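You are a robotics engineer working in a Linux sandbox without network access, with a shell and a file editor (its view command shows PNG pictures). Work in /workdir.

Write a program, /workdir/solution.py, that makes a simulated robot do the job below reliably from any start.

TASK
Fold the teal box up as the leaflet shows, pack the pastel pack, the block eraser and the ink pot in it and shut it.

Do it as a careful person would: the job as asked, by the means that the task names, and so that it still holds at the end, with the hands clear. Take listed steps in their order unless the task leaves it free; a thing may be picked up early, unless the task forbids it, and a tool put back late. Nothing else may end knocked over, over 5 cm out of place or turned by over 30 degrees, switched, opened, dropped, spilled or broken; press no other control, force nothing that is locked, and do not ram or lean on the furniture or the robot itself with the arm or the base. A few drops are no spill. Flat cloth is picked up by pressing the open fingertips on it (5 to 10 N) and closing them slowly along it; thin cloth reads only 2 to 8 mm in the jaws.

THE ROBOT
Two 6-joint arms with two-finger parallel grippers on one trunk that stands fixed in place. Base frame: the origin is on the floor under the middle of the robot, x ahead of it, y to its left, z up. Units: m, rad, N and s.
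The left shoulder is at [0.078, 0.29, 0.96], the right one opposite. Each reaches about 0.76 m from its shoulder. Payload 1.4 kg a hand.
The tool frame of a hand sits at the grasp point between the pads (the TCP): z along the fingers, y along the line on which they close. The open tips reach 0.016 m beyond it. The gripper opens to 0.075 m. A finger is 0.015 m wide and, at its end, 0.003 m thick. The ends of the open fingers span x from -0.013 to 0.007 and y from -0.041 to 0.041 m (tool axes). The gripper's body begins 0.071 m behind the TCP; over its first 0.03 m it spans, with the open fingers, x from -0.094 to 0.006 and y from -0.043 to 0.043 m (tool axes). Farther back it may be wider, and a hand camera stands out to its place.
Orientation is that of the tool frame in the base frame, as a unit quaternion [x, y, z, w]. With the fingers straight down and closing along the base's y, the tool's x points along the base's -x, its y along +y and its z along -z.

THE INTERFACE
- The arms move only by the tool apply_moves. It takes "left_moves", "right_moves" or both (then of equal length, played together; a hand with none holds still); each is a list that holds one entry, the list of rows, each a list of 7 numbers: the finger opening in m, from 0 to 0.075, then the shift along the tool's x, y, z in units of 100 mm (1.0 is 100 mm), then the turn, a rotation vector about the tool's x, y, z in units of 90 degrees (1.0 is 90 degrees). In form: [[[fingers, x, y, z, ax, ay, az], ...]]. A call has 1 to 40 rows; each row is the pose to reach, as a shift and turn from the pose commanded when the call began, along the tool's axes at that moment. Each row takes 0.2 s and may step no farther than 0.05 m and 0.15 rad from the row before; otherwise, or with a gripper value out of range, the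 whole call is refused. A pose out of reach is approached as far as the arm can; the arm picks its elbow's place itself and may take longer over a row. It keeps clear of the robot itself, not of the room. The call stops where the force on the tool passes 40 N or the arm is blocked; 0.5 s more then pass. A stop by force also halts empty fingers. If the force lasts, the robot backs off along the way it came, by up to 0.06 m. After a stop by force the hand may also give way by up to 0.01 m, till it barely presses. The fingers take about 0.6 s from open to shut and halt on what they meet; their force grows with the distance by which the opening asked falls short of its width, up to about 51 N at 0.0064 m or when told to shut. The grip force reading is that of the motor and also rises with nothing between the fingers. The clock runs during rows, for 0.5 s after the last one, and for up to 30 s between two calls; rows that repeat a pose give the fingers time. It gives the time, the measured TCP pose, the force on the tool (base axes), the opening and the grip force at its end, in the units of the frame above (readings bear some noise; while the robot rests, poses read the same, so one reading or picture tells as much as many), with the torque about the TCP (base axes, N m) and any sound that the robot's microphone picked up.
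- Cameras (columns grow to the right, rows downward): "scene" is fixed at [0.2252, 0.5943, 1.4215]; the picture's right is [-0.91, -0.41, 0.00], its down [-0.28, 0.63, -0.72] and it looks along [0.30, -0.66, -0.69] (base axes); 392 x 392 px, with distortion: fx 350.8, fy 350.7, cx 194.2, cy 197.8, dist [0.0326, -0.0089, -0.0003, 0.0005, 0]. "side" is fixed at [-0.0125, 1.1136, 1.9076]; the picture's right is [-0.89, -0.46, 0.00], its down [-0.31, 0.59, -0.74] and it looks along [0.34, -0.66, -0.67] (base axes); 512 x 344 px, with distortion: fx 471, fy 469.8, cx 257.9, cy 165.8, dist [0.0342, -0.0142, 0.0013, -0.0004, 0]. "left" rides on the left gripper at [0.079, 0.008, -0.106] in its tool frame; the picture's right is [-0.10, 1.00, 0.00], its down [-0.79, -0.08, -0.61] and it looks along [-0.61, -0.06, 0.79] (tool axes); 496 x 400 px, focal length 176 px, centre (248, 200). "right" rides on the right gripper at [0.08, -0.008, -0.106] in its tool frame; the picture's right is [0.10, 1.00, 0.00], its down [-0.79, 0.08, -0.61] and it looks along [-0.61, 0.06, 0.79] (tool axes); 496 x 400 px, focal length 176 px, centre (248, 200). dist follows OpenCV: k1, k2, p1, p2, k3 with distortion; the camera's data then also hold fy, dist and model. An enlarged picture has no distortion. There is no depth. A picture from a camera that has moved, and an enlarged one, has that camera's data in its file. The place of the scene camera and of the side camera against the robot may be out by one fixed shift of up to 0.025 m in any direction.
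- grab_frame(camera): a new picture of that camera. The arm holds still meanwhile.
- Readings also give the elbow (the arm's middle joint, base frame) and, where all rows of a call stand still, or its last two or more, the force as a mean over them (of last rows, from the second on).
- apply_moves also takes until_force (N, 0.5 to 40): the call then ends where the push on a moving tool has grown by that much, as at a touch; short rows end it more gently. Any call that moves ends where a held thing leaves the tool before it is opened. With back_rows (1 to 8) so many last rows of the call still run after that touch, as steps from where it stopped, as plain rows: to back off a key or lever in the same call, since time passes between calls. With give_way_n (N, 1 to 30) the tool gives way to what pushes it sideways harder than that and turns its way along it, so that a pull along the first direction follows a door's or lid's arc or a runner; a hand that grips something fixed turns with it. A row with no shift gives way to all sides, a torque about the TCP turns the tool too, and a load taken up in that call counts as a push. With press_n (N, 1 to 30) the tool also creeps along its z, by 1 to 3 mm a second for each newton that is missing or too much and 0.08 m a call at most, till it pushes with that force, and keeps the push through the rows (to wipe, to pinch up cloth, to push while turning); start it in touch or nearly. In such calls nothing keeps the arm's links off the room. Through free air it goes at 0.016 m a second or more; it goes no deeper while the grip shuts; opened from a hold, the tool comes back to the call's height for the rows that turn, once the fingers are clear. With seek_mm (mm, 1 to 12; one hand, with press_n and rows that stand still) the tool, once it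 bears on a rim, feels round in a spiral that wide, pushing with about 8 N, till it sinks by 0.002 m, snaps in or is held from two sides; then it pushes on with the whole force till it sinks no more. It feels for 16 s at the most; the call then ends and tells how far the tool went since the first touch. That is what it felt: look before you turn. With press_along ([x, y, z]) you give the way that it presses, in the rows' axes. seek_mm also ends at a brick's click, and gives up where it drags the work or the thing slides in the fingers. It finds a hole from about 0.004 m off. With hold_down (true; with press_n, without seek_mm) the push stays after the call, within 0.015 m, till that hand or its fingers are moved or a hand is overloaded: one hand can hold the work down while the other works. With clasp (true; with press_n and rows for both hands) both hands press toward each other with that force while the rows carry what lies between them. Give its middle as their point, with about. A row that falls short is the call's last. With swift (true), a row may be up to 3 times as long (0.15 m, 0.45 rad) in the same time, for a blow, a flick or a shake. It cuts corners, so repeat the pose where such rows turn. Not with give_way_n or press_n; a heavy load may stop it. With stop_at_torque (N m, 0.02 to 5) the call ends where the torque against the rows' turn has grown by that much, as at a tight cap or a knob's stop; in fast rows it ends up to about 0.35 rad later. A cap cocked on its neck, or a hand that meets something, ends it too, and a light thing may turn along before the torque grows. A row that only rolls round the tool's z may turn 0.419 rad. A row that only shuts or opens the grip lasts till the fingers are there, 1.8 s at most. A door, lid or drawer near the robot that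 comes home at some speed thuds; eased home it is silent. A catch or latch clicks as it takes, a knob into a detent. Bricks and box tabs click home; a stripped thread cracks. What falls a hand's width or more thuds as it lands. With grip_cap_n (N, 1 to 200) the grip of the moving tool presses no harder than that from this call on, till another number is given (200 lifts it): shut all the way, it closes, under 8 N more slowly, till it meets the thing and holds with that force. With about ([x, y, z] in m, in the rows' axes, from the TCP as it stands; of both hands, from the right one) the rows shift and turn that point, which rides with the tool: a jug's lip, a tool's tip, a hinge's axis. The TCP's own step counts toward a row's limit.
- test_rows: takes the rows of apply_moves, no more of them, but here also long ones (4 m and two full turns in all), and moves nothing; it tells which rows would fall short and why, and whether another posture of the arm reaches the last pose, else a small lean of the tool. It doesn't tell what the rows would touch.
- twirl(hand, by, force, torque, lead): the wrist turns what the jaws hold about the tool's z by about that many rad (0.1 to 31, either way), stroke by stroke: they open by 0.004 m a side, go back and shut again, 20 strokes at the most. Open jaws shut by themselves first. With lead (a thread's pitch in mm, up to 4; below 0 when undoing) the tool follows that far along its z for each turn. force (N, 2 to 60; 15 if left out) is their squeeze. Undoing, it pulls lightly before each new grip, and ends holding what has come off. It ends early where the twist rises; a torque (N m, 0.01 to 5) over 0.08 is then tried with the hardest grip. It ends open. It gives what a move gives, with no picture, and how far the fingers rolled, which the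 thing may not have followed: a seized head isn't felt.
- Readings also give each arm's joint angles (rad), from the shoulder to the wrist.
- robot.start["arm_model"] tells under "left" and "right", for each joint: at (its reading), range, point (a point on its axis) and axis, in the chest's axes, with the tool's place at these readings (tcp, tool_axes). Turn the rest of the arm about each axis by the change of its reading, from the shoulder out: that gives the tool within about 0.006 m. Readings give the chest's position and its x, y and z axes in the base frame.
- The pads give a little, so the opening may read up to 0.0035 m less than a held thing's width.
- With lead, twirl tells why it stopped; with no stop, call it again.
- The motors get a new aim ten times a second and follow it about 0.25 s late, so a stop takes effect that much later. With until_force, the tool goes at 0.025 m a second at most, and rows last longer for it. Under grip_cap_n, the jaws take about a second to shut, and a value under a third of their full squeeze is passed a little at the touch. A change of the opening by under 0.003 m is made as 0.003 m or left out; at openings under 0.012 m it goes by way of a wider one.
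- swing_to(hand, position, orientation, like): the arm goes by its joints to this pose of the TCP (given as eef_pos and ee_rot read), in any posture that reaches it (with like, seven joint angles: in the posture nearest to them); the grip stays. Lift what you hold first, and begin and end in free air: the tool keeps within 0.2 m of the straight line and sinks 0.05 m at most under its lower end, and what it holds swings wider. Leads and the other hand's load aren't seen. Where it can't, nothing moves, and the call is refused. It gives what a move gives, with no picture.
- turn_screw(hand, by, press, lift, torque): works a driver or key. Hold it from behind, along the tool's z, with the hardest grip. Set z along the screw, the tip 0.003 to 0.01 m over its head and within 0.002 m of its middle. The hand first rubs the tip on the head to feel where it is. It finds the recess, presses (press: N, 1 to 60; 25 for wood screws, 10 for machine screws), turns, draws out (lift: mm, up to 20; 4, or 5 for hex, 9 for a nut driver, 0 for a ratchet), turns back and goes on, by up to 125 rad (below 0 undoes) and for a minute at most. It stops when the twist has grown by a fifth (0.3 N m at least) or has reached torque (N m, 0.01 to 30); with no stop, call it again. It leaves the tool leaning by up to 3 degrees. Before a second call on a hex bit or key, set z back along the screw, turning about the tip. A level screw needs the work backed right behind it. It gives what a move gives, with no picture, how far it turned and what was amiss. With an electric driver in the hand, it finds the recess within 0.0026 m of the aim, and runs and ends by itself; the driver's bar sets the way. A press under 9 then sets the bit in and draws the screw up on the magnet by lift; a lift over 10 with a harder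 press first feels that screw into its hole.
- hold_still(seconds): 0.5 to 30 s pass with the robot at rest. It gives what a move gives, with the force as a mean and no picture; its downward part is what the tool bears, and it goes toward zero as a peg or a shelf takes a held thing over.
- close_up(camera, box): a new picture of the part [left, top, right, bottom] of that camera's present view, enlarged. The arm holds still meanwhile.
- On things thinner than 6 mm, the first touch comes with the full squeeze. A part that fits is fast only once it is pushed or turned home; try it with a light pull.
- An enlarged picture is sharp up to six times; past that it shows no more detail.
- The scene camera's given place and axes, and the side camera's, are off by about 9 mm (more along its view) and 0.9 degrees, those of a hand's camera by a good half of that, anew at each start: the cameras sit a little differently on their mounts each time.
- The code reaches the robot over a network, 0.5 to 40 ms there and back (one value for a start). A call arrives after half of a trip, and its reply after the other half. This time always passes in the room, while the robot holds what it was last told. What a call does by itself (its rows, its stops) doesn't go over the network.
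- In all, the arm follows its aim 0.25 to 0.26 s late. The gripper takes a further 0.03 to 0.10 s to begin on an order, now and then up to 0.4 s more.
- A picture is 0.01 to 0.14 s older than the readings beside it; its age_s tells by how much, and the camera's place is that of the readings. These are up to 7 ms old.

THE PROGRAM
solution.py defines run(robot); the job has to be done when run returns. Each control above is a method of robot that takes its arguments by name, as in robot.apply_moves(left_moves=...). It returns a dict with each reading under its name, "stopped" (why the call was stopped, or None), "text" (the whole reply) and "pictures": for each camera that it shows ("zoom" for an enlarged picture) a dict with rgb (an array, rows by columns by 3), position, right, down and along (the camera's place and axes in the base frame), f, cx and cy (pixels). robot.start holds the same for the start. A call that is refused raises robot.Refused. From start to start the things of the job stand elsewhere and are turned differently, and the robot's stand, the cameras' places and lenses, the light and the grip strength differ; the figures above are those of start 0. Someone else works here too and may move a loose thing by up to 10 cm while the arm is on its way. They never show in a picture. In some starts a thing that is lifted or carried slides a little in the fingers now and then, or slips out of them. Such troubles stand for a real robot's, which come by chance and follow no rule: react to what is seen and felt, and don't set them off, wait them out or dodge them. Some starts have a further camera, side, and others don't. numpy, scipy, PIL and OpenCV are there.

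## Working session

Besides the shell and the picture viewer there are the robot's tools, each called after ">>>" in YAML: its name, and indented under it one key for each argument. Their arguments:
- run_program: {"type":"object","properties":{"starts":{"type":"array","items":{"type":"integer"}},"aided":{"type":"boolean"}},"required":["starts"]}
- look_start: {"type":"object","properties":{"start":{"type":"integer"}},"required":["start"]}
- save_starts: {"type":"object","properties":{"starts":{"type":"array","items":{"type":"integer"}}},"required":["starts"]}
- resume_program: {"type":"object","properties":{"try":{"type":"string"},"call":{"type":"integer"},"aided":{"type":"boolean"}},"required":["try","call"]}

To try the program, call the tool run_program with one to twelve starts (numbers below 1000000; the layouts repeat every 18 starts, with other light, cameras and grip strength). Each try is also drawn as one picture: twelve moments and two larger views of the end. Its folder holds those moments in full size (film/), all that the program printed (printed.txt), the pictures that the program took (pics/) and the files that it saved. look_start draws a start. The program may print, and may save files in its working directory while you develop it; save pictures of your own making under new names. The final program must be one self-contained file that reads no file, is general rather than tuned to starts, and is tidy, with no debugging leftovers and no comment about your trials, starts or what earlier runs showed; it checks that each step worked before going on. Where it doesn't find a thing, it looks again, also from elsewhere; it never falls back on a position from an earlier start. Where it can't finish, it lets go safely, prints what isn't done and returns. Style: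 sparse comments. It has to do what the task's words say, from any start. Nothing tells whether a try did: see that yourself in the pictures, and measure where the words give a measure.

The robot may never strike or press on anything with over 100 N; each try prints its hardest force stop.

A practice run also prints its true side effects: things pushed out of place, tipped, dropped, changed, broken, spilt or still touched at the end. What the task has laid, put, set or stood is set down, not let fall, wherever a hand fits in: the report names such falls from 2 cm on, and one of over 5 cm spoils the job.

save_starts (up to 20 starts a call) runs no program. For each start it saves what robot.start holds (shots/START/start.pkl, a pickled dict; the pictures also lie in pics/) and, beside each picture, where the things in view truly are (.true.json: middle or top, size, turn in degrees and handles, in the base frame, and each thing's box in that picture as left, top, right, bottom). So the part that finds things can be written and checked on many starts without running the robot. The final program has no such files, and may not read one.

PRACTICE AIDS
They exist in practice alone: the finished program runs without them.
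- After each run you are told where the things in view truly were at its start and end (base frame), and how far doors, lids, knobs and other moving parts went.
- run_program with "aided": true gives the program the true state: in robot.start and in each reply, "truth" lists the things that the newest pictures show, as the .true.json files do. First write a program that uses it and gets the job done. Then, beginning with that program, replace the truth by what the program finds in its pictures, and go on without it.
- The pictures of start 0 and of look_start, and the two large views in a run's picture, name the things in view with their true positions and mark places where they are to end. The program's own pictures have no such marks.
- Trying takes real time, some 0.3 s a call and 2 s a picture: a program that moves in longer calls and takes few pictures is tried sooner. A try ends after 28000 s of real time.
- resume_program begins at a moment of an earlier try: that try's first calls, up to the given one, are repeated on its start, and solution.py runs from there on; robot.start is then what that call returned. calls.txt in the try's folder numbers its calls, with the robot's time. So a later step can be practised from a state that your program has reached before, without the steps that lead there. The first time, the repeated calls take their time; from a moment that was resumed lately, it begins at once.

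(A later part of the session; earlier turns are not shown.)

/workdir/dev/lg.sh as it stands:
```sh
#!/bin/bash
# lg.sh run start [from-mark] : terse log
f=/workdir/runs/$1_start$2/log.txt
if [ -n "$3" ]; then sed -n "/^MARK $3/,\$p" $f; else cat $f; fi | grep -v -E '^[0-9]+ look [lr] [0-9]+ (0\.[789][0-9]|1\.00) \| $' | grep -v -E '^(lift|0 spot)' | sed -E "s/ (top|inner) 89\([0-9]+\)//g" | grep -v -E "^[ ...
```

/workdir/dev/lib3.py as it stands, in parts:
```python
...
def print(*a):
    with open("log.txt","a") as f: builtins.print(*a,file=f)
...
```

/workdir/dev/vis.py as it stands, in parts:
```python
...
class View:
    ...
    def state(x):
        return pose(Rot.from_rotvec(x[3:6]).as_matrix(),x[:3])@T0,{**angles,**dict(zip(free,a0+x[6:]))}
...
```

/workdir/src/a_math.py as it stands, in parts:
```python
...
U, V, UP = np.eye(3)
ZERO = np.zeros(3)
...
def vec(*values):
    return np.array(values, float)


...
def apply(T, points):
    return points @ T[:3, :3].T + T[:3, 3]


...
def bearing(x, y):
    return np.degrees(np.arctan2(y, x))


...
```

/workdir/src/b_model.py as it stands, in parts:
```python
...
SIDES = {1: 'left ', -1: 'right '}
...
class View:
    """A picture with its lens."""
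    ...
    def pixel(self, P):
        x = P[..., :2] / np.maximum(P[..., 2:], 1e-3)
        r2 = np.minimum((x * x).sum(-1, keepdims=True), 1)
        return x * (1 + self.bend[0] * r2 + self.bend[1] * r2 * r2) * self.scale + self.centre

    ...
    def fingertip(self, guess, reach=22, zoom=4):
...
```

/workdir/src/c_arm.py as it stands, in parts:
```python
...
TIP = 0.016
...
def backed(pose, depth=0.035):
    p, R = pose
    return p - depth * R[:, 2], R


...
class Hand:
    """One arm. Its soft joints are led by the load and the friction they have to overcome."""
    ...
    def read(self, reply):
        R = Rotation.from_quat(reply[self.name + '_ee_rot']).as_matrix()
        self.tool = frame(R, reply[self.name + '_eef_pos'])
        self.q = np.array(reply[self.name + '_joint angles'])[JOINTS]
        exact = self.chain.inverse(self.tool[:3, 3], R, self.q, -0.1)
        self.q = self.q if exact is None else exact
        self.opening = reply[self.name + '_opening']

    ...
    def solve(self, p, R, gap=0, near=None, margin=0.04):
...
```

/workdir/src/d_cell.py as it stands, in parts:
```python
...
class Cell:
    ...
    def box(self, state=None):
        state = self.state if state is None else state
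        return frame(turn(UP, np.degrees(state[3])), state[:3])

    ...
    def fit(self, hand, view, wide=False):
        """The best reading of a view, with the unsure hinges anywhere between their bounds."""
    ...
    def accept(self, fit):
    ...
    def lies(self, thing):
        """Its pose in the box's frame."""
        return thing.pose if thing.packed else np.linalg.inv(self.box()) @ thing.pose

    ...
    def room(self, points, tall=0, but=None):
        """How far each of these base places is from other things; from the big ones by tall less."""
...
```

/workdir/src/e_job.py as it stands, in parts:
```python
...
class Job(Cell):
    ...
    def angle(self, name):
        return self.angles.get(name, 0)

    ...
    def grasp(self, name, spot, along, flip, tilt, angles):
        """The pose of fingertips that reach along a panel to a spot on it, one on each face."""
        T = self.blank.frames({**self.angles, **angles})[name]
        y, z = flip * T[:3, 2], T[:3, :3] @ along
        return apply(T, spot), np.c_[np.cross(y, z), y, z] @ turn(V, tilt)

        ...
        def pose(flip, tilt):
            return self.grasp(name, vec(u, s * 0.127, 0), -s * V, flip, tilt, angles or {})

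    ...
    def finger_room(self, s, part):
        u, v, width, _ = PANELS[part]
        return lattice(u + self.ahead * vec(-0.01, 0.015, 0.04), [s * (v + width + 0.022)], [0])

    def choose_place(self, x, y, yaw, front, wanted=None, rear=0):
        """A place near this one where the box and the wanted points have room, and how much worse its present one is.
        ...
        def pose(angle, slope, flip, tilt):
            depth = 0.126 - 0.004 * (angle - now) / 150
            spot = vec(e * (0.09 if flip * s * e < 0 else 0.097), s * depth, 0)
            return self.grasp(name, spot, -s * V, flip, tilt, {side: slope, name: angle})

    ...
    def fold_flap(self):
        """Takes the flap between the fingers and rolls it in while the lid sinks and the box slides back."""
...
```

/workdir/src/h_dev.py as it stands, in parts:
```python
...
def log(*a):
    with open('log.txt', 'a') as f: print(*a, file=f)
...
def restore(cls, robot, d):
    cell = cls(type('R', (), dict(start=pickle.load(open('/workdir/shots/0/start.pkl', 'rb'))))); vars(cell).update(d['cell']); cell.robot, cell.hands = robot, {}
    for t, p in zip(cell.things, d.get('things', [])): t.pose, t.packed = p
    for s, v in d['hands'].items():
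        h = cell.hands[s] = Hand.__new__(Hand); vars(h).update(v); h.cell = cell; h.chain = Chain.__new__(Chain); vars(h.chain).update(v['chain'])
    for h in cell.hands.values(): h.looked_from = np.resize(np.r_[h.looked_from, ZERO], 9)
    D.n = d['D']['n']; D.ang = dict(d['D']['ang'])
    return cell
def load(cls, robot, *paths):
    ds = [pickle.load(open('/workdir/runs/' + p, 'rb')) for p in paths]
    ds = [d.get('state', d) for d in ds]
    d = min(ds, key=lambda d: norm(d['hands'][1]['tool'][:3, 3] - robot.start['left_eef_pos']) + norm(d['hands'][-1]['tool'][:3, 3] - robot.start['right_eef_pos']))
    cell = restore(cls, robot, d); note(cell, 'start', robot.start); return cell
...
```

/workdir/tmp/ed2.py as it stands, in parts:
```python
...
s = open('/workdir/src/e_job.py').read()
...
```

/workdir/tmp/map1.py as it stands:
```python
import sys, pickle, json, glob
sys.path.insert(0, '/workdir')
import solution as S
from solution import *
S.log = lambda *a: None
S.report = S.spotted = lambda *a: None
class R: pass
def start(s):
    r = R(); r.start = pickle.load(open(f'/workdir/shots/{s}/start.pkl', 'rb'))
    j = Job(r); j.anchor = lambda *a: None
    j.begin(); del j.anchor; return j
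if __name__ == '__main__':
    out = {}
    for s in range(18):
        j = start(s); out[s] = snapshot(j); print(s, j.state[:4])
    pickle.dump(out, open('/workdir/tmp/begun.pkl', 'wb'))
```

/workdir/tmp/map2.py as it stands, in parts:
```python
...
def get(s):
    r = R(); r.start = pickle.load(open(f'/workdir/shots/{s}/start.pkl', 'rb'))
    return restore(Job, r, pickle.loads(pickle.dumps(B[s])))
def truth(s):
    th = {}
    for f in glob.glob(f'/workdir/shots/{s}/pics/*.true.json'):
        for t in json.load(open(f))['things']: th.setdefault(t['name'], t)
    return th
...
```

```bash
cd /workdir && for d in runs/06[34]_start*; do echo "$(basename $d) $(sed -n '/^MARK 07/,/^MARK 09/p' $d/log.txt | grep -E ' over |MARK 09|!!' | sed -E "s/^[0-9]+ over (.)@[^ ]+ e([^ ]+) f[^ ]+ g[0-9]+ \|/\1 e\2/; s/^MARK 09.*('LW': [0-9]+).*('RW': [0-9]+).*/=> \1 \2/; s/box [^ ]+ [^ ]+ [^ ]+ t[0-9]+//; s/[0-9]+ !! fold in the (left|right) wing: /!!/" | tr '\n' ';' | cut -c1-230)"; done
```

```text
063_start18 l e1,0,0 LW 142;r e0,2,0 RW 146;=> 'LW': 88 'RW': 90;
063_start19 l e2,-5,-3 LW 155;r e3,4,2 RW 146;MARK 09 287 t606 {'RFE': 90, 'RS': 89, 'LFE': 90, 'RBE': 86, 'inner': 91, 'top': 88, 'front': 89, 'LS': 89, 'RW': 90, 'LBE': 86, 'LW': 93};
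063_start20 l e0,-1,0 LW 147;r e0,6,1 RW 152;=> 'LW': 91 'RW': 92;
063_start22 
063_start25 l e-1,0,1 LW 144;r e1,0,0 RW 141;MARK 09 301 t616 {'LFE': 90, 'RS': 89, 'RFE': 90, 'RBE': 85, 'LS': 89, 'inner': 91, 'RW': 87, 'top': 88, 'front': 89, 'LBE': 86, 'LW': 90};
063_start26 l e-1,-2,1 LW 142;!!a move was cut short  | RW 38;r e1,-1,-2 RW 148;MARK 09 344 t710 {'RBE': 87, 'RW': 91, 'RS': 89, 'RFE': 90, 'LW': 88, 'LS': 89, 'LBE': 84, 'front': 89, 'LFE': 90, 'top': 85, 'inner': 94};
063_start27 l e0,-3,1 LW 144;r e2,7,1 RW 152;MARK 09 304 t646 {'RS': 89, 'RBE': 83, 'RFE': 90, 'RW': 92, 'LFE': 90, 'LS': 89, 'front': 89, 'LBE': 87, 'top': 86, 'inner': 92, 'LW': 88};
063_start30 
063_start32 l e-2,-2,0 LW 145;r e-1,6,5 RW 147;=> 'LW': 92 'RW': 88;
063_start33 
063_start34 l e-1,-1,-1 LW 146;r e1,0,-1 RW 148;=> 'LW': 90 'RW': 92;
063_start35 l e4,-5,3 LW 141;l e1,4,-2 LW 148;!!a move was cut short  | RW 32;r e0,5,0 RW 142;=> 'LW': 91 'RW': 86;
064_start19 l e0,-1,1 LW 138;r e3,4,-1 RW 149;MARK 09 308 t630 {'RFE': 90, 'RS': 89, 'LFE': 90, 'RBE': 86, 'inner': 94, 'top': 85, 'front': 89, 'LS': 89, 'RW': 91, 'LBE': 87, 'LW': 86};
064_start21 l e2,10,-1 LW 75;l e0,-3,2 LW 142;r e0,-16,-4 RW 73;r e-2,1,0 RW 155;MARK 09 357 t728 {'RBE': 85, 'RS': 89, 'LFE': 90, 'RW': 94, 'RFE': 90, 'inner': 93, 'top': 86, 'front': 89, 'LS': 89, 'LBE': 86, 'LW': 88};
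064_start22 l e2,-3,1 LW 143;!!a move was cut short  | RW 32;r e-1,-3,-1 RW 135;=> 'LW': 87 'RW': 86;
064_start23 l e0,-1,1 LW 144;r e1,7,1 RW 153;=> 'LW': 88 'RW': 92;
064_start24 !!a move was cut short  | LW 35;l e2,-3,1 LW 133;l e1,4,-1 LW 132;l e-2,3,-2 LW 166;r e0,3,-1 RW 154;=> 'LW': 102 'RW': 94;
064_start27 l e-1,-5,1 LW 146;r e3,10,7 RW 140;MARK 09 319 t668 {'RS': 90, 'RBE': 86, 'RFE': 90, 'RW': 85, 'LFE': 90, 'LS': 89, 'front': 89, 'LBE': 86, 'top': 86, 'inner': 93, 'LW': 89};
064_start28 l e-1,-3,0 LW 149;r e-1,4,1 RW 148;=> 'LW': 91 'RW': 90;
064_start29 l e0,-3,3 LW 139;l e2,3,-1 LW 148;r e1,2,-1 RW 143;r e-1,0,-1 RW 155;MARK 09 334 t691 {'RS': 89, 'RFE': 90, 'RBE': 86, 'LS': 89, 'LFE': 90, 'LBE': 87, 'RW': 96, 'front': 89, 'top': 84, 'LW': 91, 'inner': 95};
064_start30 l e-2,-4,1 LW 144;r e0,8,2 RW 151;=> 'LW': 90 'RW': 91;
064_start31 l e3,9,-2 LW 84;l e0,-3,-1 LW 151;r e-1,1,0 RW 152;=> 'LW': 93 'RW': 93;
064_start33 l e0,-2,1 LW 138;l e3,2,-2 LW 152;!!a move was cut short  | ;!!a move was cut short  | ;r e2,1,1 ;!!a move was cut short  | ;r e0,2,2 ;!!a move was cut short  |  RW 4;
064_start34 l e-1,-3,1 LW 143;r e-1,-3,-1 RW 144;=> 'LW': 89 'RW': 88;
```

```bash
cd /workdir && W=200 dev/lg.sh 064 22 07 | sed -n '1,/^MARK 09/p' | cut -c1-200; W=200 dev/lg.sh 064 24 07 | sed -n '1,/^MARK 09/p' | cut -c1-200
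```

```text
MARK 07 231 t485 {'LFE': 90, 'LS': 89, 'LBE': 84, 'inner': 90, 'top': 89, 'front': 89, 'RS': 90, 'RFE': 90, 'RBE': 85}
berth 312,90 0.0 gain 0.096
238 carried l@-81,76,27 e1,-1,-1 f0,0,1 g2 | box 0.316 0.085 -1 t0 LS 89
240 look l 117 0.68 | 
246 hold r@155,-42,-2 e-7,3,-5 f1,8,-20 g0 | 
251 edge l@162,122,-2 e0,-6,-2 f0,-14,1 g41 | 
pry 7/-1/9 9/-1/10 12/-1/12 18/-1/15 18/-1/16 32/-1/26 158/54/10
260 look r 101 0.86 LBE 86(84) | LW 10
267 hold r@159,-45,-2 e-3,0,-5 f0,5,-20 g0 | 
275 over l@164,73,14 e2,-3,1 f1,-2,-4 g40 | LW 143
278 look r 105 0.91 LBE 87(84) | LW 87
MARK 08 278 t577 {'LFE': 90, 'LS': 89, 'LBE': 84, 'inner': 90, 'top': 89, 'front': 89, 'LW': 87, 'RS': 90, 'RFE': 90, 'RBE': 85}
283 hold l@158,42,-1 e-4,-3,-4 f0,-8,-20 g0 | 
289 edge r@160,-123,1 e-2,5,1 f1,15,0 g42 | 
   >> 297 stopped in row 3 (right hand): the arm was blocked; the commanded pose is now the measured one
297 !! fold in the right wing: a move was cut short  | RW 32
305 look l 230 0.79 RW 42(32) | 
309 look l 114 0.83 RBE 88(85) RW 35(32) | 
310 hold l@160,42,-2 e-2,-3,-5 f1,-4,-19 g0 | 
326 over r@161,-79,12 e-1,-3,-1 f1,6,-3 g39 | RW 135
329 look l 90 0.83 RBE 88(85) RW 83(86) | RW 86
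MARK 09 330 t680 {'LFE': 90, 'LS': 89, 'LBE': 84, 'inner': 90, 'top': 89, 'front': 89, 'LW': 87, 'RS': 90, 'RFE': 90, 'RBE': 85, 'RW': 86}
MARK 07 215 t448 {'RFE': 90, 'inner': 94, 'top': 86, 'front': 89, 'LBE': 86, 'RS': 89, 'LS': 89, 'LFE': 90, 'RBE': 86}
berth 312,40 0.0 gain 0.121
222 carried l@-71,25,26 e0,-1,-1 f0,0,-1 g2 | box 0.316 0.037 -1 t0
229 hold r@156,-42,-3 e-6,3,-6 f1,8,-19 g0 | 
233 edge l@160,121,-1 e-2,-6,-1 f0,-14,0 g40 | 
   >> 242 stopped in row 3 (left hand): the arm was blocked; the commanded pose is now the measured one
242 !! fold in the left wing: a move was cut short  | LW 35
berth 320,40 0.0 gain 0.016
254 look l 135 0.80 RBE 82(86) LBE 82(86) LW 39(35) | 
257 carried l@14,102,26 e0,0,-2 f0,0,1 g2 | box 0.329 0.037 -1 t0
259 look l 125 0.71 RBE 83(86) LBE 82(86) LW 39(35) | 
263 look r 113 0.74 LBE 83(86) LW 38(35) | 
264 hold r@157,-42,-4 e-5,3,-7 f0,4,-19 g0 | 
274 over l@164,73,15 e2,-3,1 f1,-4,-4 g41 | LW 133
277 look r 113 0.85 | LW 83
288 over l@163,78,8 e1,4,-1 f-1,-5,-4 g41 | LW 132
291 look r 111 0.85 | LW 83
300 over l@160,76,5 e-2,3,-2 f2,-3,-5 g41 | LW 166
303 look r 109 0.84 | LW 102
MARK 08 303 t632 {'RFE': 90, 'inner': 94, 'top': 86, 'front': 89, 'LBE': 86, 'RS': 89, 'LS': 89, 'LW': 102, 'LFE': 90, 'RBE': 86}
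berth 312,90 0.0 gain 0.039
312 carried l@-12,155,27 e-1,1,-1 f0,0,1 g2 | box 0.317 0.088 -1 t0
318 hold l@161,44,-3 e-1,-1,-6 f0,-8,-19 g0 | 
322 edge r@160,-123,0 e-2,4,0 f1,15,0 g41 | 
pry 7/-0/6 15/-0/12 15/-0/12 17/-0/13 18/-0/13 20/-0/14 21/-0/15 42/1/32
332 look l 126 0.93 LW 105(102) | RW 35
336 look l 166 0.92 LW 105(102) | 
337 hold l@158,45,-2 e-4,0,-5 f0,-4,-20 g0 | 
346 over r@162,-73,12 e0,3,-1 f0,4,-3 g40 | RW 154
349 look l 127 0.92 LW 105(102) | RW 94
MARK 09 349 t721 {'RFE': 90, 'inner': 94, 'top': 86, 'front': 89, 'LBE': 86, 'RS': 89, 'LS': 89, 'LW': 102, 'LFE': 90, 'RBE': 86, 'RW': 94}
```

```bash
cd /workdir && grep -E "^0 spot" runs/064_start33/log.txt; W=160 dev/lg.sh 064 33 07 | head -70; cat > tmp/rep3.py <<'EOF'
from dry import *
d = pickle.load(open('/workdir/runs/064_start33/state_08.pkl', 'rb'))
j = restore(Job, R(), d); j.__class__ = Dry
for t in j.things: print(t.name, None if t.pose is None else (t.pose[:3, 3], j.lies(t)[:3, 3], bearing(*t.pose[:2, 0])))
print(j.state[:4], j.edge, j.choose_place(0.312, 0.09, 0, 0.005, j.finger_room(-1, 'wing')))
print(j.room(apply(j.box(), j.finger_room(-1, 'wing')), 0.025))
print({k: (v['centre'], v['yaw']) for k, v in truth(15).items() if 'centre' in v and 'teal box ' not in k})
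EOF
cd tmp && python3 rep3.py
```

```text
0 spot l pack 0.89 -131,-195,-88
0 spot l eraser 0.86 13,-255,112
0 spot l pot 0.70 92,-234,-33
0 spot r pack 0.93 -123,-191,-88
0 spot r eraser 0.75 15,-246,-61
0 spot r pot 0.66 90,-229,-39
MARK 07 294 t608 {'LFE': 90, 'LS': 89, 'LBE': 87, 'front': 89, 'top': 89, 'inner': 90, 'RS': 89, 'RFE': 90, 'RBE': 82}
berth 312,90 0.0 gain 0.094
300 carried l@-66,83,27 e2,2,0 f0,0,0 g2 | box 0.316 0.085 -1 t0
307 hold r@158,-41,11 e-4,4,8 f1,10,-23 g0 | box 0.319 0.087 0 t0
313 edge l@163,122,-4 e1,-6,-4 f0,-14,3 g42 | 
pry -4/-1/4 12/-2/15 18/-2/19 18/-2/20 22/-2/22 65/0/55
321 look r 97 0.78 | LW 45
326 hold r@161,-43,12 e-1,2,9 f1,7,-23 g0 | 
336 over l@162,74,14 e0,-2,1 f0,-4,-3 g41 | LW 138
339 look r 97 0.80 | LW 84
348 over l@165,76,7 e3,2,-2 f-1,-2,-3 g41 | LW 152
351 look r 91 0.76 | LW 94
MARK 08 351 t727 {'LFE': 90, 'LS': 89, 'LBE': 87, 'front': 89, 'top': 89, 'LW': 94, 'inner': 90, 'RS': 89, 'RFE': 90, 'RBE': 82}
356 hold l@158,40,-4 e-4,-5,-7 f0,-8,-19 g0 | 
360 edge r@161,-119,13 e-1,8,13 f2,16,-4 g41 | 
pry 29/-0/0 29/-0/-0 30/-0/0 32/-0/2 34/-0/2 35/-0/2 38/0/4 38/-0/4 41/-1/5 44/-1/6
372 look l 104 0.80 | box 0.320 0.090 0 t0
377 hold l@160,44,-4 e-2,-1,-7 f0,-9,-19 g0 | 
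381 edge r@163,-118,13 e1,9,13 f1,16,-4 g41 | 
   >> 391 right hand out of reach, approached as far as the arm can: row 3 (row 3: the arm would meet the other arm; short by 0.004 m and 0.017 rad)
391 !! fold in the right wing: a move was cut short  | 
399 look l 245 0.75 LBE 83(87) RW 12(0) | box 0.319 0.103 4 t0
berth 320,110 0.0 gain 0.021
403 look l 109 0.65 LBE 84(87) | 
407 carried l@21,97,24 e2,-1,-1 f0,0,2 g2 | box 0.327 0.099 -2 t0
414 hold l@160,38,-3 e-2,-7,-6 f0,-9,-18 g0 | box 0.328 0.095 -2 t0
418 look r 81 0.92 | box 0.328 0.092 -2 t0
419 edge r@162,-121,12 e0,7,12 f1,18,-4 g42 | 
pry 26/0/0 31/1/4 28/1/2 30/0/3 33/1/5 35/1/7 36/1/7 43/-0/9
434 hold l@159,37,-3 e-3,-8,-6 f0,-10,-19 g0 | box 0.329 0.089 -2 t0
438 look r 85 0.94 | box 0.329 0.087 -2 t0
439 edge r@162,-118,13 e0,10,13 f2,18,-3 g42 | 
   >> 448 right hand out of reach, approached as far as the arm can: row 2 (row 2: the arm would meet the other arm; short by 0.005 m and 0.017 rad)
448 !! fold in the right wing: a move was cut short  | 
456 look l 231 0.71 RBE 77(82) RW 27(0) | box 0.328 0.096 0 t0
berth 302,90 0.0 gain 0.035
460 look l 93 0.59 RBE 78(82) RW 27(0) | 
463 carried l@-24,88,26 e0,1,0 f0,0,0 g2 | box 0.301 0.083 -2 t0
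465 look l 101 0.66 RBE 79(82) RW 27(0) | box 0.303 0.083 -1 t0
468 look l 112 0.76 RW 26(0) | 
469 hold l@157,44,-5 e-5,-1,-8 f0,-4,-18 g0 | 
481 over r@164,-75,15 e2,1,1 f0,2,-3 g39 | 
485 look r 138 0.84 RW 4(0) | 
490 hold l@158,41,-2 e-4,-4,-5 f0,-9,-19 g0 | box 0.303 0.080 -1 t0
494 look r 84 0.94 | box 0.303 0.078 -1 t0
495 edge r@164,-122,12 e2,6,12 f1,17,-3 g40 | 
pry 30/2/6 28/2/5 29/2/5 30/1/5 33/2/8 34/2/8 38/2/11 37/2/11 37/2/10 38/2/10 39/1/10 43/1/12
509 look l 111 0.81 LW 98(94) | 
513 look l 129 0.74 LW 98(94) | 
514 hold l@159,41,-3 e-3,-4,-6 f0,-10,-20 g0 | box 0.303 0.075 -1 t0
519 look r 85 0.97 LW 98(94) | 
520 edge r@162,-119,12 e0,8,12 f1,17,-2 g40 | box 0.303 0.073 -1 t0
pry 26/-0/0 26/-0/-0 27/-0/0 28/-0/0 30/-1/1 30/-1/1 31/-1/1 36/-1/3 36/-1/4 38/-1/5 39/-2/5 47/-2/7
534 look l 102 0.77 LW 97(93) | box 0.305 0.075 0 t0
berth 302,90 0.0 gain 0.018
538 look l 105 0.67 LW 97(93) | 
541 carried l@2,107,28 e-1,-2,-1 f0,1,1 g2 | box 0.300 0.078 -1 t0
543 look l 119 0.76 LW 97(93) | 
547 hold l@159,35,-2 e-3,-10,-5 f0,-10,-18 g0 | box 0.300 0.074 -1 t0
550 look r 83 0.93 | box 0.300 0.070 -1 t0
551 edge r@162,-121,12 e0,6,12 f1,19,-4 g40 | 
   >> 560 stopped in row 3 (right hand): the arm was blocked; the commanded pose is now the measured one
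560 !! fold in the right wing: a move was cut short  | 
568 look l 287 0.83 RBE 78(82) LW 89(93) RW 46(0) | 
berth 312,100 0.0 gain 0.018
572 look l 78 0.60 RBE 78(82) LW 90(93) RW 46(0) | 
575 carried l@28,119,25 e-1,-2,-2 f0,1,1 g2 | box 0.314 0.087 -1 t0
577 look l 89 0.66 RBE 79(82) LW 90(93) RW 46(0) | box 0.313 0.087 -2 t0
580 look l 110 0.75 RW 46(0) | 
581 hold l@156,45,-5 e-6,0,-8 f0,-4,-19 g0 | 
pastel pack (array([ 0.312, -0.088,  0.741]), array([-0.013, -0.183, -0.003]), np.float64(-77.09573762880835))
block eraser (array([ 0.458, -0.117,  0.741]), array([ 0.132, -0.216, -0.003]), np.float64(-50.75906323760295))
ink pot (array([ 0.528, -0.087,  0.741]), array([ 0.203, -0.188, -0.003]), np.float64(-28.77576163797811))
[0.319 0.095 0.744 0.032] 0.2 (array([0.312, 0.1  , 0.   ]), np.float64(0.00942262428026137))
[0.029 0.024 0.013]
{'teal box': ([0.399, 0.13, 0.741], -80.0), 'pastel pack': ([0.305, -0.082, 0.748], -77.0), 'block eraser': ([0.453, -0.114, 0.748], 121.0), 'ink pot': ([0.527, -0.081, 0.755], 158.0)}
```

```bash
cd /workdir && for d in runs/064_start*; do echo "$(basename $d | cut -c10-) $(grep -E '^[0-9]+ (hold|edge|press) ' $d/log.txt | sed -E 's/^[0-9]+ (.)[a-z]+ (.)@[-0-9]+,[-0-9]+,([-0-9]+).*/\1\2\3/' | tr '\n' ' ' | cut -c1-170)"; done; grep -E "^(29[0-9]|30[0-9]|31[0-9]|32[0-6]|35[0-9]) look" runs/064_start33/log.txt
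```

```text
19 hr-3 el1 hr-2 hl-1 er2 hl-1 hl-1 hr-3 pr42 hr-4 el-2 hr-6 hl0 er0 hl-1 hr-2 pr49 
21 hr1 el0 hr2 hl0 er2 hl-2 hl0 hr0 pr45 hr-1 el-1 hr-1 hl0 er3 hl-1 hr2 pr52 
22 hr2 el1 hr0 hl-1 er2 hl-3 hl-2 hr-1 pr44 hr-2 el-2 hr-2 hl-1 er1 hl-2 hr0 pr51 
23 hr0 el2 hr0 hl1 er1 hl0 hl1 hr-3 pr41 hr-3 el-2 hr-2 hl1 er0 hl2 hr-1 
24 hr0 el0 hr0 hl0 er1 hl-2 hl-1 hr-2 pr44 hr-3 el-1 hr-4 hl-3 er0 hl-2 hr-2 pr60 pr59 pr56 
27 hr-1 el1 hr-1 hl-1 er2 hl0 hl-2 hr-3 pr42 hr-3 el0 hr-4 hl-3 er0 hl-4 hr-2 
28 hr0 el2 hr-3 hl4 er2 hl2 hl2 hr-3 pr45 hr-3 el-1 hr-3 hl2 er1 hl2 hr0 pr50 
29 hr-1 el-1 hr-1 hl-1 er1 hl-2 hl-2 hr-4 pr41 hr-3 el-2 hr-3 hl-3 er0 hl-2 hr-4 pr50 
30 hl0 er1 hl1 hr-2 el1 hr-4 hl-1 hr-2 pr44 hr-2 el-2 hr-3 hl-1 er0 hl-1 hr-1 pr49 
31 hl2 er2 hl1 hr-1 el0 hr-1 hl0 hr1 pr43 hr1 el-2 hr-1 hl1 er2 hl0 hr1 pr58 pr57 pr54 
33 hr14 el1 hr11 hl-1 er29 hl-1 er14 hl-3 er14 hl-3 er14 hl-3 hl-3 hr8 pr31 pr52 hr11 el-4 hr12 hl-4 er13 hl-4 er13 hl-3 er12 hl-3 er13 hl-5 hl-2 er12 hl-3 er12 hl-2 er12 hl
34 hr1 el-1 hr0 hl-1 er1 hl-2 hl-1 hr0 pr43 hr-1 el-1 hr-1 hl-2 er2 hl-1 hr0 pr59 pr47 
294 look l 269 0.80 | box 0.383 0.101 -1 t0 front 89 top 89
297 look l 145 0.79 | 
302 look l 116 0.75 | 
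306 look r 118 0.94 | 
312 look l 148 0.89 | 
321 look r 97 0.78 | LW 45
325 look r 101 0.81 | 
351 look r 91 0.76 | LW 94
355 look l 129 0.90 | 
359 look r 83 0.93 | 
```

```bash
cd /workdir/tmp && cat > rep4.py <<'EOF'
from map1 import *
import re
np.set_printoptions(precision=1, suppress=True)
for d in sorted(glob.glob('/workdir/runs/06[34]_start*')):
    try: st = pickle.load(open(d + '/state_00.pkl', 'rb'))
    except FileNotFoundError: continue
    z = {k: [int(m) for m in re.findall(r'^\d+ hold %s@[-\d]+,[-\d]+,([-\d]+)' % k, open(d + '/log.txt').read(), re.M)] for k in 'lr'}
    print(d[-11:], *[(st['hands'][s]['mount'][:3, 3] - [0.0795, s * 0.008, -0.106]) * 1e3 for s in (1, -1)], [np.median(z[k]) for k in 'lr' if z[k]])
EOF
python3 rep4.py; ls /workdir/runs/064_start33/pics | head -8
```

```text
063_start18 [ 5.3  1.4 -7.5] [ 7.3  1.9 -2.2] [np.float64(0.0), np.float64(-2.5)]
063_start19 [ 8.8  0.4 -9.9] [-0.5 -1.6  3. ] [np.float64(-1.0), np.float64(-3.5)]
063_start20 [-3.7  2.5  4.1] [ 5.7 -0.3 -3.6] [np.float64(-1.0), np.float64(-1.5)]
063_start22 [ 2.   2.2 -3.1] [-0.3  2.5  4. ] [np.float64(-1.0), np.float64(-1.0)]
063_start25 [-5.7 -3.4  4.2] [-4.9 -7.2  3.4] [np.float64(0.0), np.float64(-1.5)]
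063_start26 [ 5.9 -0.1 -5.4] [ 3.1  1.  -6.5] [np.float64(0.0), np.float64(-1.0)]
063_start27 [ 1.8 -9.6 -0.6] [ 4.1  4.5 -0.4] [np.float64(-3.0), np.float64(-3.0)]
063_start30 [ 2.2 -3.9 -1.2] [-1.7  1.9  3.6] [np.float64(0.0), np.float64(-3.5)]
063_start32 [4.2 1.4 0.2] [ 4.4 -2.  -5.4] [np.float64(-1.0), np.float64(-2.5)]
063_start33 [ 4.5 -0.8 -8.8] [-9.  -3.9 15.4] [np.float64(-2.0), np.float64(11.0)]
063_start34 [-1.7 -0.1 -1.8] [-3.1 -1.2 -0.2] [np.float64(-1.0), np.float64(0.0)]
063_start35 [ 3.3  0.  -6.8] [-0.9 -0.8 -2.4] [np.float64(-2.0), np.float64(-4.5)]
064_start19 [ 8.8  0.4 -9.9] [-0.5 -1.6  3. ] [np.float64(-1.0), np.float64(-3.0)]
064_start21 [-4.9  4.   7.8] [ 4.7 -0.1 -1.8] [np.float64(0.0), np.float64(0.5)]
064_start22 [ 2.   2.2 -3.1] [-0.3  2.5  4. ] [np.float64(-2.0), np.float64(-0.5)]
064_start23 [ 0.3  0.6 -1.1] [ 8.3  2.5 -8.5] [np.float64(1.0), np.float64(-1.5)]
064_start24 [ 4.7  5.  -6.7] [ 3.7  5.8 -4.4] [np.float64(-2.0), np.float64(-2.0)]
064_start27 [ 1.8 -9.6 -0.6] [ 4.1  4.5 -0.4] [np.float64(-2.0), np.float64(-2.5)]
064_start28 [0.2 1.1 2.3] [  6.4  -3.7 -10.7] [np.float64(2.0), np.float64(-3.0)]
064_start29 [-0.9 -0.6  0. ] [-3.7 -1.  -0.9] [np.float64(-2.0), np.float64(-3.0)]
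064_start30 [ 2.2 -3.9 -1.2] [-1.7  1.9  3.6] [np.float64(-1.0), np.float64(-2.0)]
064_start31 [ 5.2  3.7 -2.6] [-3.2  0.6 -3.6] [np.float64(1.0), np.float64(0.0)]
064_start33 [ 4.5 -0.8 -8.8] [-9.  -3.9 15.4] [np.float64(-3.0), np.float64(11.0)]
064_start34 [-1.7 -0.1 -1.8] [-3.1 -1.2 -0.2] [np.float64(-1.0), np.float64(0.0)]
000_left.json
000_left.png
000_right.json
000_right.png
000_scene.json
000_scene.png
000_side.json
000_side.png
```

>>> save_starts:
  starts: [18,19,20,21,22,23,24,25,26,27,28,29,30,31,32,33,34,35]

```text
shots/18: start.pkl, pics/000_scene.true.json, pics/000_right.true.json, pics/000_left.true.json, pics/000_side.true.json
shots/19: start.pkl, pics/000_scene.true.json, pics/000_right.true.json, pics/000_left.true.json, pics/000_side.true.json
shots/20: start.pkl, pics/000_scene.true.json, pics/000_right.true.json, pics/000_left.true.json, pics/000_side.true.json
shots/21: start.pkl, pics/000_scene.true.json, pics/000_right.true.json, pics/000_left.true.json, pics/000_side.true.json
shots/22: start.pkl, pics/000_scene.true.json, pics/000_right.true.json, pics/000_left.true.json, pics/000_side.true.json
shots/23: start.pkl, pics/000_scene.true.json, pics/000_right.true.json, pics/000_left.true.json, pics/000_side.true.json
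shots/24: start.pkl, pics/000_scene.true.json, pics/000_right.true.json, pics/000_left.true.json, pics/000_side.true.json
shots/25: start.pkl, pics/000_scene.true.json, pics/000_right.true.json, pics/000_left.true.json, pics/000_side.true.json
shots/26: start.pkl, pics/000_scene.true.json, pics/000_right.true.json, pics/000_left.true.json, pics/000_side.true.json
shots/27: start.pkl, pics/000_scene.true.json, pics/000_right.true.json, pics/000_left.true.json, pics/000_side.true.json
shots/28: start.pkl, pics/000_scene.true.json, pics/000_right.true.json, pics/000_left.true.json, pics/000_side.true.json
shots/29: start.pkl, pics/000_scene.true.json, pics/000_right.true.json, pics/000_left.true.json, pics/000_side.true.json
shots/30: start.pkl, pics/000_scene.true.json, pics/000_right.true.json, pics/000_left.true.json, pics/000_side.true.json
shots/31: start.pkl, pics/000_scene.true.json, pics/000_right.true.json, pics/000_left.true.json, pics/000_side.true.json
shots/32: start.pkl, pics/000_scene.true.json, pics/000_right.true.json, pics/000_left.true.json, pics/000_side.true.json
shots/33: start.pkl, pics/000_scene.true.json, pics/000_right.true.json, pics/000_left.true.json, pics/000_side.true.json
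shots/34: start.pkl, pics/000_scene.true.json, pics/000_right.true.json, pics/000_left.true.json, pics/000_side.true.json
shots/35: start.pkl, pics/000_scene.true.json, pics/000_right.true.json, pics/000_left.true.json, pics/000_side.true.json
```

```bash
cd /workdir/tmp && cat > rep5.py <<'EOF'
from map1 import *
tiles = []
for s, n in (33, 'right'), (33, 'left'), (28, 'right'), (19, 'left'), (21, 'left'), (29, 'left'):
    r = R(); r.start = pickle.load(open(f'/workdir/shots/{s}/start.pkl', 'rb'))
    j = Job(r); h = j.hands[1 if n == 'left' else -1]; v = View(r.start['pictures'][n])
    tips = np.array([[0.006, k * 0.0396, TIP] for k in SIDES]); g = v.pixel(apply(np.linalg.inv(h.mount), tips))
    col = []
    for guess in g:
        t = v.fingertip(guess); c = np.round(guess).astype(int)
        p = cv2.resize(v.rgb[c[1] - 20:c[1] + 20, c[0] - 20:c[0] + 20, ::-1], None, fx=6, fy=6, interpolation=cv2.INTER_CUBIC)
        for q, colr in (guess, (255, 0, 0)), (t, (0, 255, 0)):
            if q is not None: cv2.circle(p, tuple(np.round((q - c + 20.5) * 6).astype(int).tolist()), 3, colr, -1)
        col.append(p); print(s, n, guess, None if t is None else t - guess, r.start['pictures'][n]['f'], r.start[n + '_opening'])
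    tiles.append(np.vstack(col))
cv2.imwrite('v.png', np.hstack(tiles))
EOF
python3 rep5.py
```

```text
33 right [296.729 183.795] [13.782 -3.75 ] 176.3 0.0752
33 right [199.914 175.783] [-1.768  4.75 ] 176.3 0.0752
33 left [295.915 175.432] [-1.349 -1.5  ] 176.3 0.0752
33 left [198.159 183.784] [ 4.712 -0.5  ] 176.3 0.0752
28 right [296.682 183.73 ] [ 0.128 -1.25 ] 176.3 0.075
28 right [199.572 175.688] [7.208 0.   ] 176.3 0.075
19 left [295.927 174.678] [-3.004  3.5  ] 176.3 0.075
19 left [197.977 183.017] [5.246 2.5  ] 176.3 0.075
21 left [296.551 174.684] [-3.102  1.   ] 176.3 0.075
21 left [198.575 182.92 ] [-9.548  1.5  ] 176.3 0.075
29 left [297.1   174.457] [ 0.261 -0.5  ] 176.3 0.0751
29 left [199.201 182.823] [-0.37 -0.75] 176.3 0.0751
```

View /workdir/tmp/v.png

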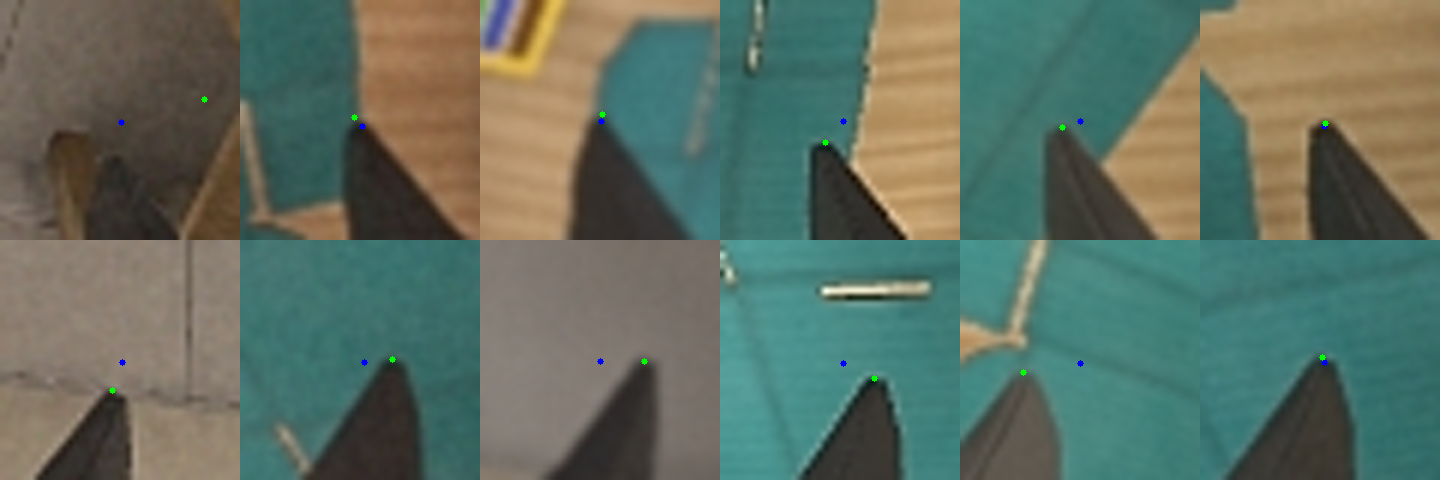

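```bash
cd /workdir && W=150 dev/lg.sh 064 19 10 | sed -n '1,/^MARK 12/p' | grep -v spot | head -50; W=150 dev/lg.sh 064 19 12 | grep -B8 -A3 '!!' | grep -v spot | head -30;  W=150 dev/lg.sh 064 24 10 | sed -n '1,/^MARK 11/p' | head -30
```

```text
MARK 10 333 t687 {'RFE': 90, 'RS': 89, 'LFE': 90, 'RBE': 86, 'inner': 94, 'top': 85, 'front': 89, 'LS': 89, 'RW': 91, 'LBE': 88, 'back': 46, 'LW': 86}
plan flap -25 40 120 0
337 !! fold in the flap: the left hand does not reach  | 
341 look l 274 0.82 LW 89(86) RW 98(91) back 50(46) | 
plan flap -25 36 120 0
346 !! fold in the flap: the left hand does not reach  | 
350 look l 280 0.84 RBE 80(86) LW 88(86) RW 102(91) back 50(46) | 
berth 308,100 0.0 gain 0.026
354 look l 162 0.78 RBE 83(86) RW 93(91) | 
357 carried l@-21,103,26 e-1,1,-1 f0,0,0 g2 | box 0.312 0.105 2 t0
359 look l 152 0.78 | box 0.314 0.104 2 t0 back 45
plan flap -25 40 120 0
367 straddled l@186,16,114 e-2,1,-3 f1,0,1 g65 | 
   >> 368 stopped in row 8 (left hand): the held thing left the tool; the commanded pose is now the measured one
369 forked l@184,16,114 e-4,1,-2 f1,0,-1 g4 | box 0.309 0.106 1 t1 back 41 lid 3 flap 36
370 rolled l@187,17,91 e-9,2,-9 f1,0,0 g4 | box 0.298 0.110 0 t12 flap 57
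371 rolled l@197,20,53 e-14,5,-14 f1,0,-1 g4 | box 0.302 0.111 1 t26 flap 93
   >> 372 stopped in row 4 (left hand): the held thing left the tool; the commanded pose is now the measured one
   >> 373 stopped in row 1 (left hand): the held thing left the tool; the commanded pose is now the measured one
374 rolled l@202,20,28 e-12,5,-16 f0,0,0 g4 | box 0.309 0.116 -1 t35 flap 116
378 look l 332 0.74 | box 0.322 0.107 3 t0 lid -0 flap 64
MARK 11 378 t786 {'RFE': 90, 'RS': 89, 'LFE': 90, 'RBE': 86, 'inner': 94, 'top': 85, 'front': 89, 'LS': 89, 'RW': 91, 'LBE': 87, 'back': 41, 'LW': 86,
berth 365,100 0.0 gain 0.111
386 carried l@51,98,27 e0,0,-1 f0,0,1 g2 | box 0.366 0.104 1 t0
  drop 9
  drop 9
plan pastel pack 6 45 -267/40 90/40 0,-48
393 look r 75 0.64 | 
plan pastel pack 3 0 -92/3 -92/3 186,-266
396 look r 0 0.00 | 
plan pastel pack 3 0 -92/3 -92/3 171,-251
400 took r@221,-272,14 e-1,1,-3 f0,0,-3 g0 | 
401 put r@177,-253,15 e6,-2,-2 f-1,1,-3 g0 | 
405 look r 0 0.00 | 
  drop 16
  drop 16
plan pastel pack 6 45 -265/0 90/0 0,-48
  drop 16
plan pastel pack 6 45 -264/0 90/0 0,-48
416 took r@182,-257,-3 e1,3,-5 f0,0,-1 g45 | 
417 over r@3,-39,59 e3,9,-1 f0,-1,0 g45 | 
418 look r 216 0.80 flap 62(64) | 
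422 put r@0,-48,4 e0,0,-1 f0,0,0 g45 | 
MARK 12 426 t878 {'RFE': 90, 'RS': 89, 'LFE': 90, 'RBE': 86, 'inner': 94, 'top': 85, 'front': 89, 'LS': 89, 'RW': 91, 'LBE': 87, 'back': 41, 'LW': 86,
  drop 1
plan ink pot 6 32 -18/40 90/40 -16,64
452 took r@318,-251,1 e1,3,-1 f0,0,-1 g0 | 
452 put r@318,-251,1 e1,3,-1 f0,0,-1 g0 | 
   >> 453 right hand out of reach, approached as far as the arm can: row 1 (row 1: the arm is stretched; short by 0.0 m and 0.052 rad)
453 !! pack the things: a move was cut short  | 
459 look l 229 0.83 LBE 92(87) RW 93(91) | 
462 look r 193 0.65 RW 93(91) | 
MARK 10 366 t764 {'RFE': 90, 'inner': 94, 'top': 85, 'front': 89, 'LBE': 86, 'RS': 89, 'LS': 89, 'LW': 90, 'LFE': 90, 'back': 42, 'RBE': 87, 'RW': 94}
plan flap -25 40 120 0
370 !! fold in the flap: the left hand does not reach  | 
berth 326,100 0.0 gain 0.035
381 carried l@39,106,25 e-1,-1,-2 f0,0,1 g2 | box 0.340 0.095 0 t0
plan flap -25 44 120 0
388 !! fold in the flap: the left hand does not reach  | 
392 look l 250 0.79 RBE 79(87) LBE 80(86) back 46(42) | 
berth 308,100 0.0 gain 0.029
397 look l 124 0.70 RBE 82(87) LBE 80(86) RW 99(94) | 
400 carried l@-20,102,25 e1,0,-1 f0,0,1 g2 | box 0.317 0.099 0 t0
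402 look l 154 0.73 RBE 83(87) LBE 80(86) RW 98(94) | 
plan flap -25 44 120 0
405 look l 279 0.79 RBE 83(87) LBE 81(86) RW 97(94) | 
409 straddled l@194,15,110 e-1,0,1 f0,0,-1 g65 | 
   >> 410 stopped in row 8 (left hand): the held thing left the tool; the commanded pose is now the measured one
411 forked l@192,15,110 e-2,0,1 f0,0,-3 g4 | box 0.310 0.104 -2 t3 back 38 lid 3 flap 40
412 rolled l@188,16,84 e-12,1,-10 f1,0,0 g5 | box 0.294 0.106 -2 t14 flap 60
413 rolled l@197,17,48 e-15,2,-16 f1,0,0 g5 | box 0.303 0.107 -2 t27 flap 94
414 rolled l@198,17,22 e-16,2,-21 f2,0,0 g4 | box 0.311 0.108 -3 t36 flap 116
   >> 416 stopped in row 4 (left hand): the held thing left the tool; the commanded pose is now the measured one
419 look l 330 0.78 LBE 82(86) | box 0.317 0.098 1 t0 lid -1 flap 65
MARK 11 419 t877 {'RFE': 90, 'inner': 94, 'top': 85, 'front': 89, 'LBE': 86, 'RS': 89, 'LS': 89, 'LW': 90, 'LFE': 90, 'back': 37, 'RBE': 86, 'RW': 94,
```

```bash
cd /workdir && sed -n '/^MARK 13/,/^MARK 14/p' runs/064_start19/log.txt | cut -c1-150 | head -60; cat > tmp/rep6.py <<'EOF'
from dry import *
import traceback
for p in '064_start19/state_10.pkl', '064_start24/state_10.pkl':
    d = pickle.load(open('/workdir/runs/' + p, 'rb'))
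    j = restore(Job, R(), d); j.__class__ = Dry
    S.log = print
    _solve = Hand.solve
    try: j.fold_flap()
    except Trouble: 
        tb = sys.exc_info()[2]
        while tb.tb_next: tb = tb.tb_next
        L = tb.tb_frame.f_locals; print(traceback.format_exc()[-500:], L.get('t'), L.get('stop'), L['self'].aim, L['self'].chain.limits.T)
EOF
cd tmp && python3 rep6.py
```

```text
MARK 13 440 t912 {'RFE': 90, 'RS': 89, 'LFE': 90, 'RBE': 86, 'inner': 94, 'top': 85, 'front': 89, 'LS': 89, 'RW': 91, 'LBE': 87, 'back': 41, 'LW': 86,
plan ink pot 3 32 14/36 14/36 78,-247
445 look r 0 0.00 top 89(85) inner 89(94) | 
445 spot r pack 0.00 
445 spot r eraser 0.00 
445 spot r pot 0.82 316,-254,-18 err -2,-6,17
  drop 1
plan ink pot 6 32 -18/40 90/40 -16,64
452 took r@318,-251,1 e1,3,-1 f0,0,-1 g0 | 
452 put r@318,-251,1 e1,3,-1 f0,0,-1 g0 | 
   >> 453 right hand out of reach, approached as far as the arm can: row 1 (row 1: the arm is stretched; short by 0.0 m and 0.052 rad)
453 !! pack the things: a move was cut short  | 
459 look l 229 0.83 LBE 92(87) top 89(85) inner 89(94) RW 93(91) | 
462 look r 193 0.65 top 89(85) inner 89(94) RW 93(91) | 
462 spot r pack 0.95 -2,-49,-1 err -1,2,-1
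462 spot r eraser 0.93 15,26,107 err 2,1,1
462 spot r pot 0.73 258,-252,151 err -8,-7,2
berth 373,130 0.0 gain 0.024
467 look l 178 0.83 LBE 92(87) top 89(85) inner 89(94) flap 62(64) | 
470 carried l@15,130,27 e2,0,-1 f0,0,2 g2 | box 0.377 0.134 2 t0
472 look l 152 0.77 LBE 92(87) top 89(85) inner 89(94) | box 0.377 0.134 1 t0
  drop 7
plan ink pot 6 32 61/32 -255/32 -16,64
476 look r 110 0.70 LBE 92(87) top 89(85) inner 89(94) | 
476 spot r pack 0.00 
476 spot r eraser 0.30 -3,66,-169 err -17,41,85
476 spot r pot 0.82 246,-286,-123 err -8,-13,-2
  drop 7
plan ink pot 6 32 57/32 -255/32 -16,64
482 took r@244,-286,0 e-1,0,-2 f0,0,-3 g34 | 
483 over r@-16,67,56 e0,3,-4 f0,-1,0 g34 | 
484 look r 82 0.95 top 89(85) inner 89(94) | 
489 put r@-15,64,6 e1,0,1 f0,0,-1 g34 | 
493 look r 125 0.92 top 89(85) inner 89(94) | box 0.378 0.136 1 t0
493 spot r pack 0.00 
493 spot r eraser 0.96 12,27,-75 err -1,4,-1
493 spot r pot 0.85 -19,69,-162 err 0,6,2
MARK 14 493 t1017 {'RFE': 90, 'RS': 89, 'LFE': 90, 'RBE': 86, 'inner': 94, 'top': 85, 'front': 89, 'LS': 89, 'RW': 91, 'LBE': 87, 'back': 41, 'LW': 86
plan flap -25 40 120 0
plan flap -25 40 120 0
```

```bash
cd /workdir/tmp && cat > rep6.py <<'EOF'
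from dry import *
import traceback
for p, lead in ('064_start19/look_337.pkl', 40), ('064_start24/look_370.pkl', 40), ('064_start24/look_388.pkl', 44):
    d = pickle.load(open('/workdir/runs/' + p, 'rb'))
    j = restore(Job, R(), d['state']); j.__class__ = Dry; h = j.hands[1]
    v = View(dict(rgb=d['rgb'], f=d['f'], cx=d['c'][0] + .5, cy=d['c'][1] + .5, right=U, down=V, along=UP, position=ZERO))
    def pose(tilt, back, lid, flap, slide=0):
        depth = 0.233 + 0.006 * np.clip((flap - 90) / 60, 0, 1)
        p, R = j.grasp('flap', vec(depth, 0.015, 0), -U, -1, tilt, dict(back=back, lid=lid, flap=flap))
        return p + slide * U, R
    def start(tilt, lead):
        back, lid = j.angle('back'), j.angle('lid')
        return pose(tilt, back, lid, j.angle('flap'))[0], pose(tilt, back, lid, lead)[1]
    for k in range(2):
        print(j.state[:4], j.angle('back'), j.angle('lid'), j.angle('flap'), [h.solve(*ps, 0.065, None, -0.2) for ps in (backed(start(-25, lead)), start(-25, lead))])
        j.accept(j.fit(h, v))
print(h.chain.limits.T)
EOF
python3 rep6.py; python3 dry.py "(0.30,0.31,0.32,0.33,0.34)" flap
```

```text
[0.334 0.098 0.741 0.016] 46.306513223332885 0 0 [array([ 0.225,  0.932,  0.748,  1.411,  1.073, -1.231]), array([ 0.255,  0.927,  0.884,  1.266,  1.075, -1.197])]
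[0.335 0.099 0.74  0.013] 44.676595572147896 0 0 [array([ 0.216,  1.031,  0.554,  1.535,  1.062, -1.252]), array([ 0.247,  0.995,  0.748,  1.362,  1.063, -1.218])]
[0.31  0.091 0.74  0.026] 42.703439433903135 0 0 [array([ 0.275,  0.923,  0.783,  1.397,  1.061, -1.251]), array([ 0.306,  0.916,  0.921,  1.251,  1.062, -1.215])]
[0.311 0.091 0.74  0.018] 40.98269328580334 0 0 [array([ 0.273,  1.035,  0.578,  1.524,  1.064, -1.272]), array([ 0.305,  0.997,  0.776,  1.349,  1.063, -1.237])]
[0.328 0.099 0.74  0.019] 41.516612723242055 0 0 [array([ 0.256,  0.967,  0.698,  1.398,  1.084, -1.279]), array([ 0.286,  0.96 ,  0.838,  1.252,  1.086, -1.246])]
[0.332 0.098 0.74  0.005] 39.94380608806126 0 0 [array([ 0.26 ,  1.19 ,  0.267,  1.63 ,  1.084, -1.301]), array([ 0.289,  1.075,  0.624,  1.374,  1.084, -1.268])]
[[-2.583 -1.536  0.38  -1.536  0.035 -2.059]
 [ 3.019  2.059  3.054  1.536  3.107  2.059]]
== flap
0.3 99/99 -25,44,120,0       99/99 -25,44,120,0       99/99 -12,44,120,0      
0.31 99/99 -25,44,120,0       99/99 -25,44,120,0       99/99 -25,44,120,0      
0.32 99/99 -25,48,120,0       99/99 -25,44,120,0       99/99 -25,44,120,0      
0.33 99/99 -25,48,120,0       99/99 -25,48,120,0       99/99 -12,48,120,0      
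0.34 99/99 -25,48,120,0       99/99 -25,48,120,0       99/99 -25,48,120,0      
```

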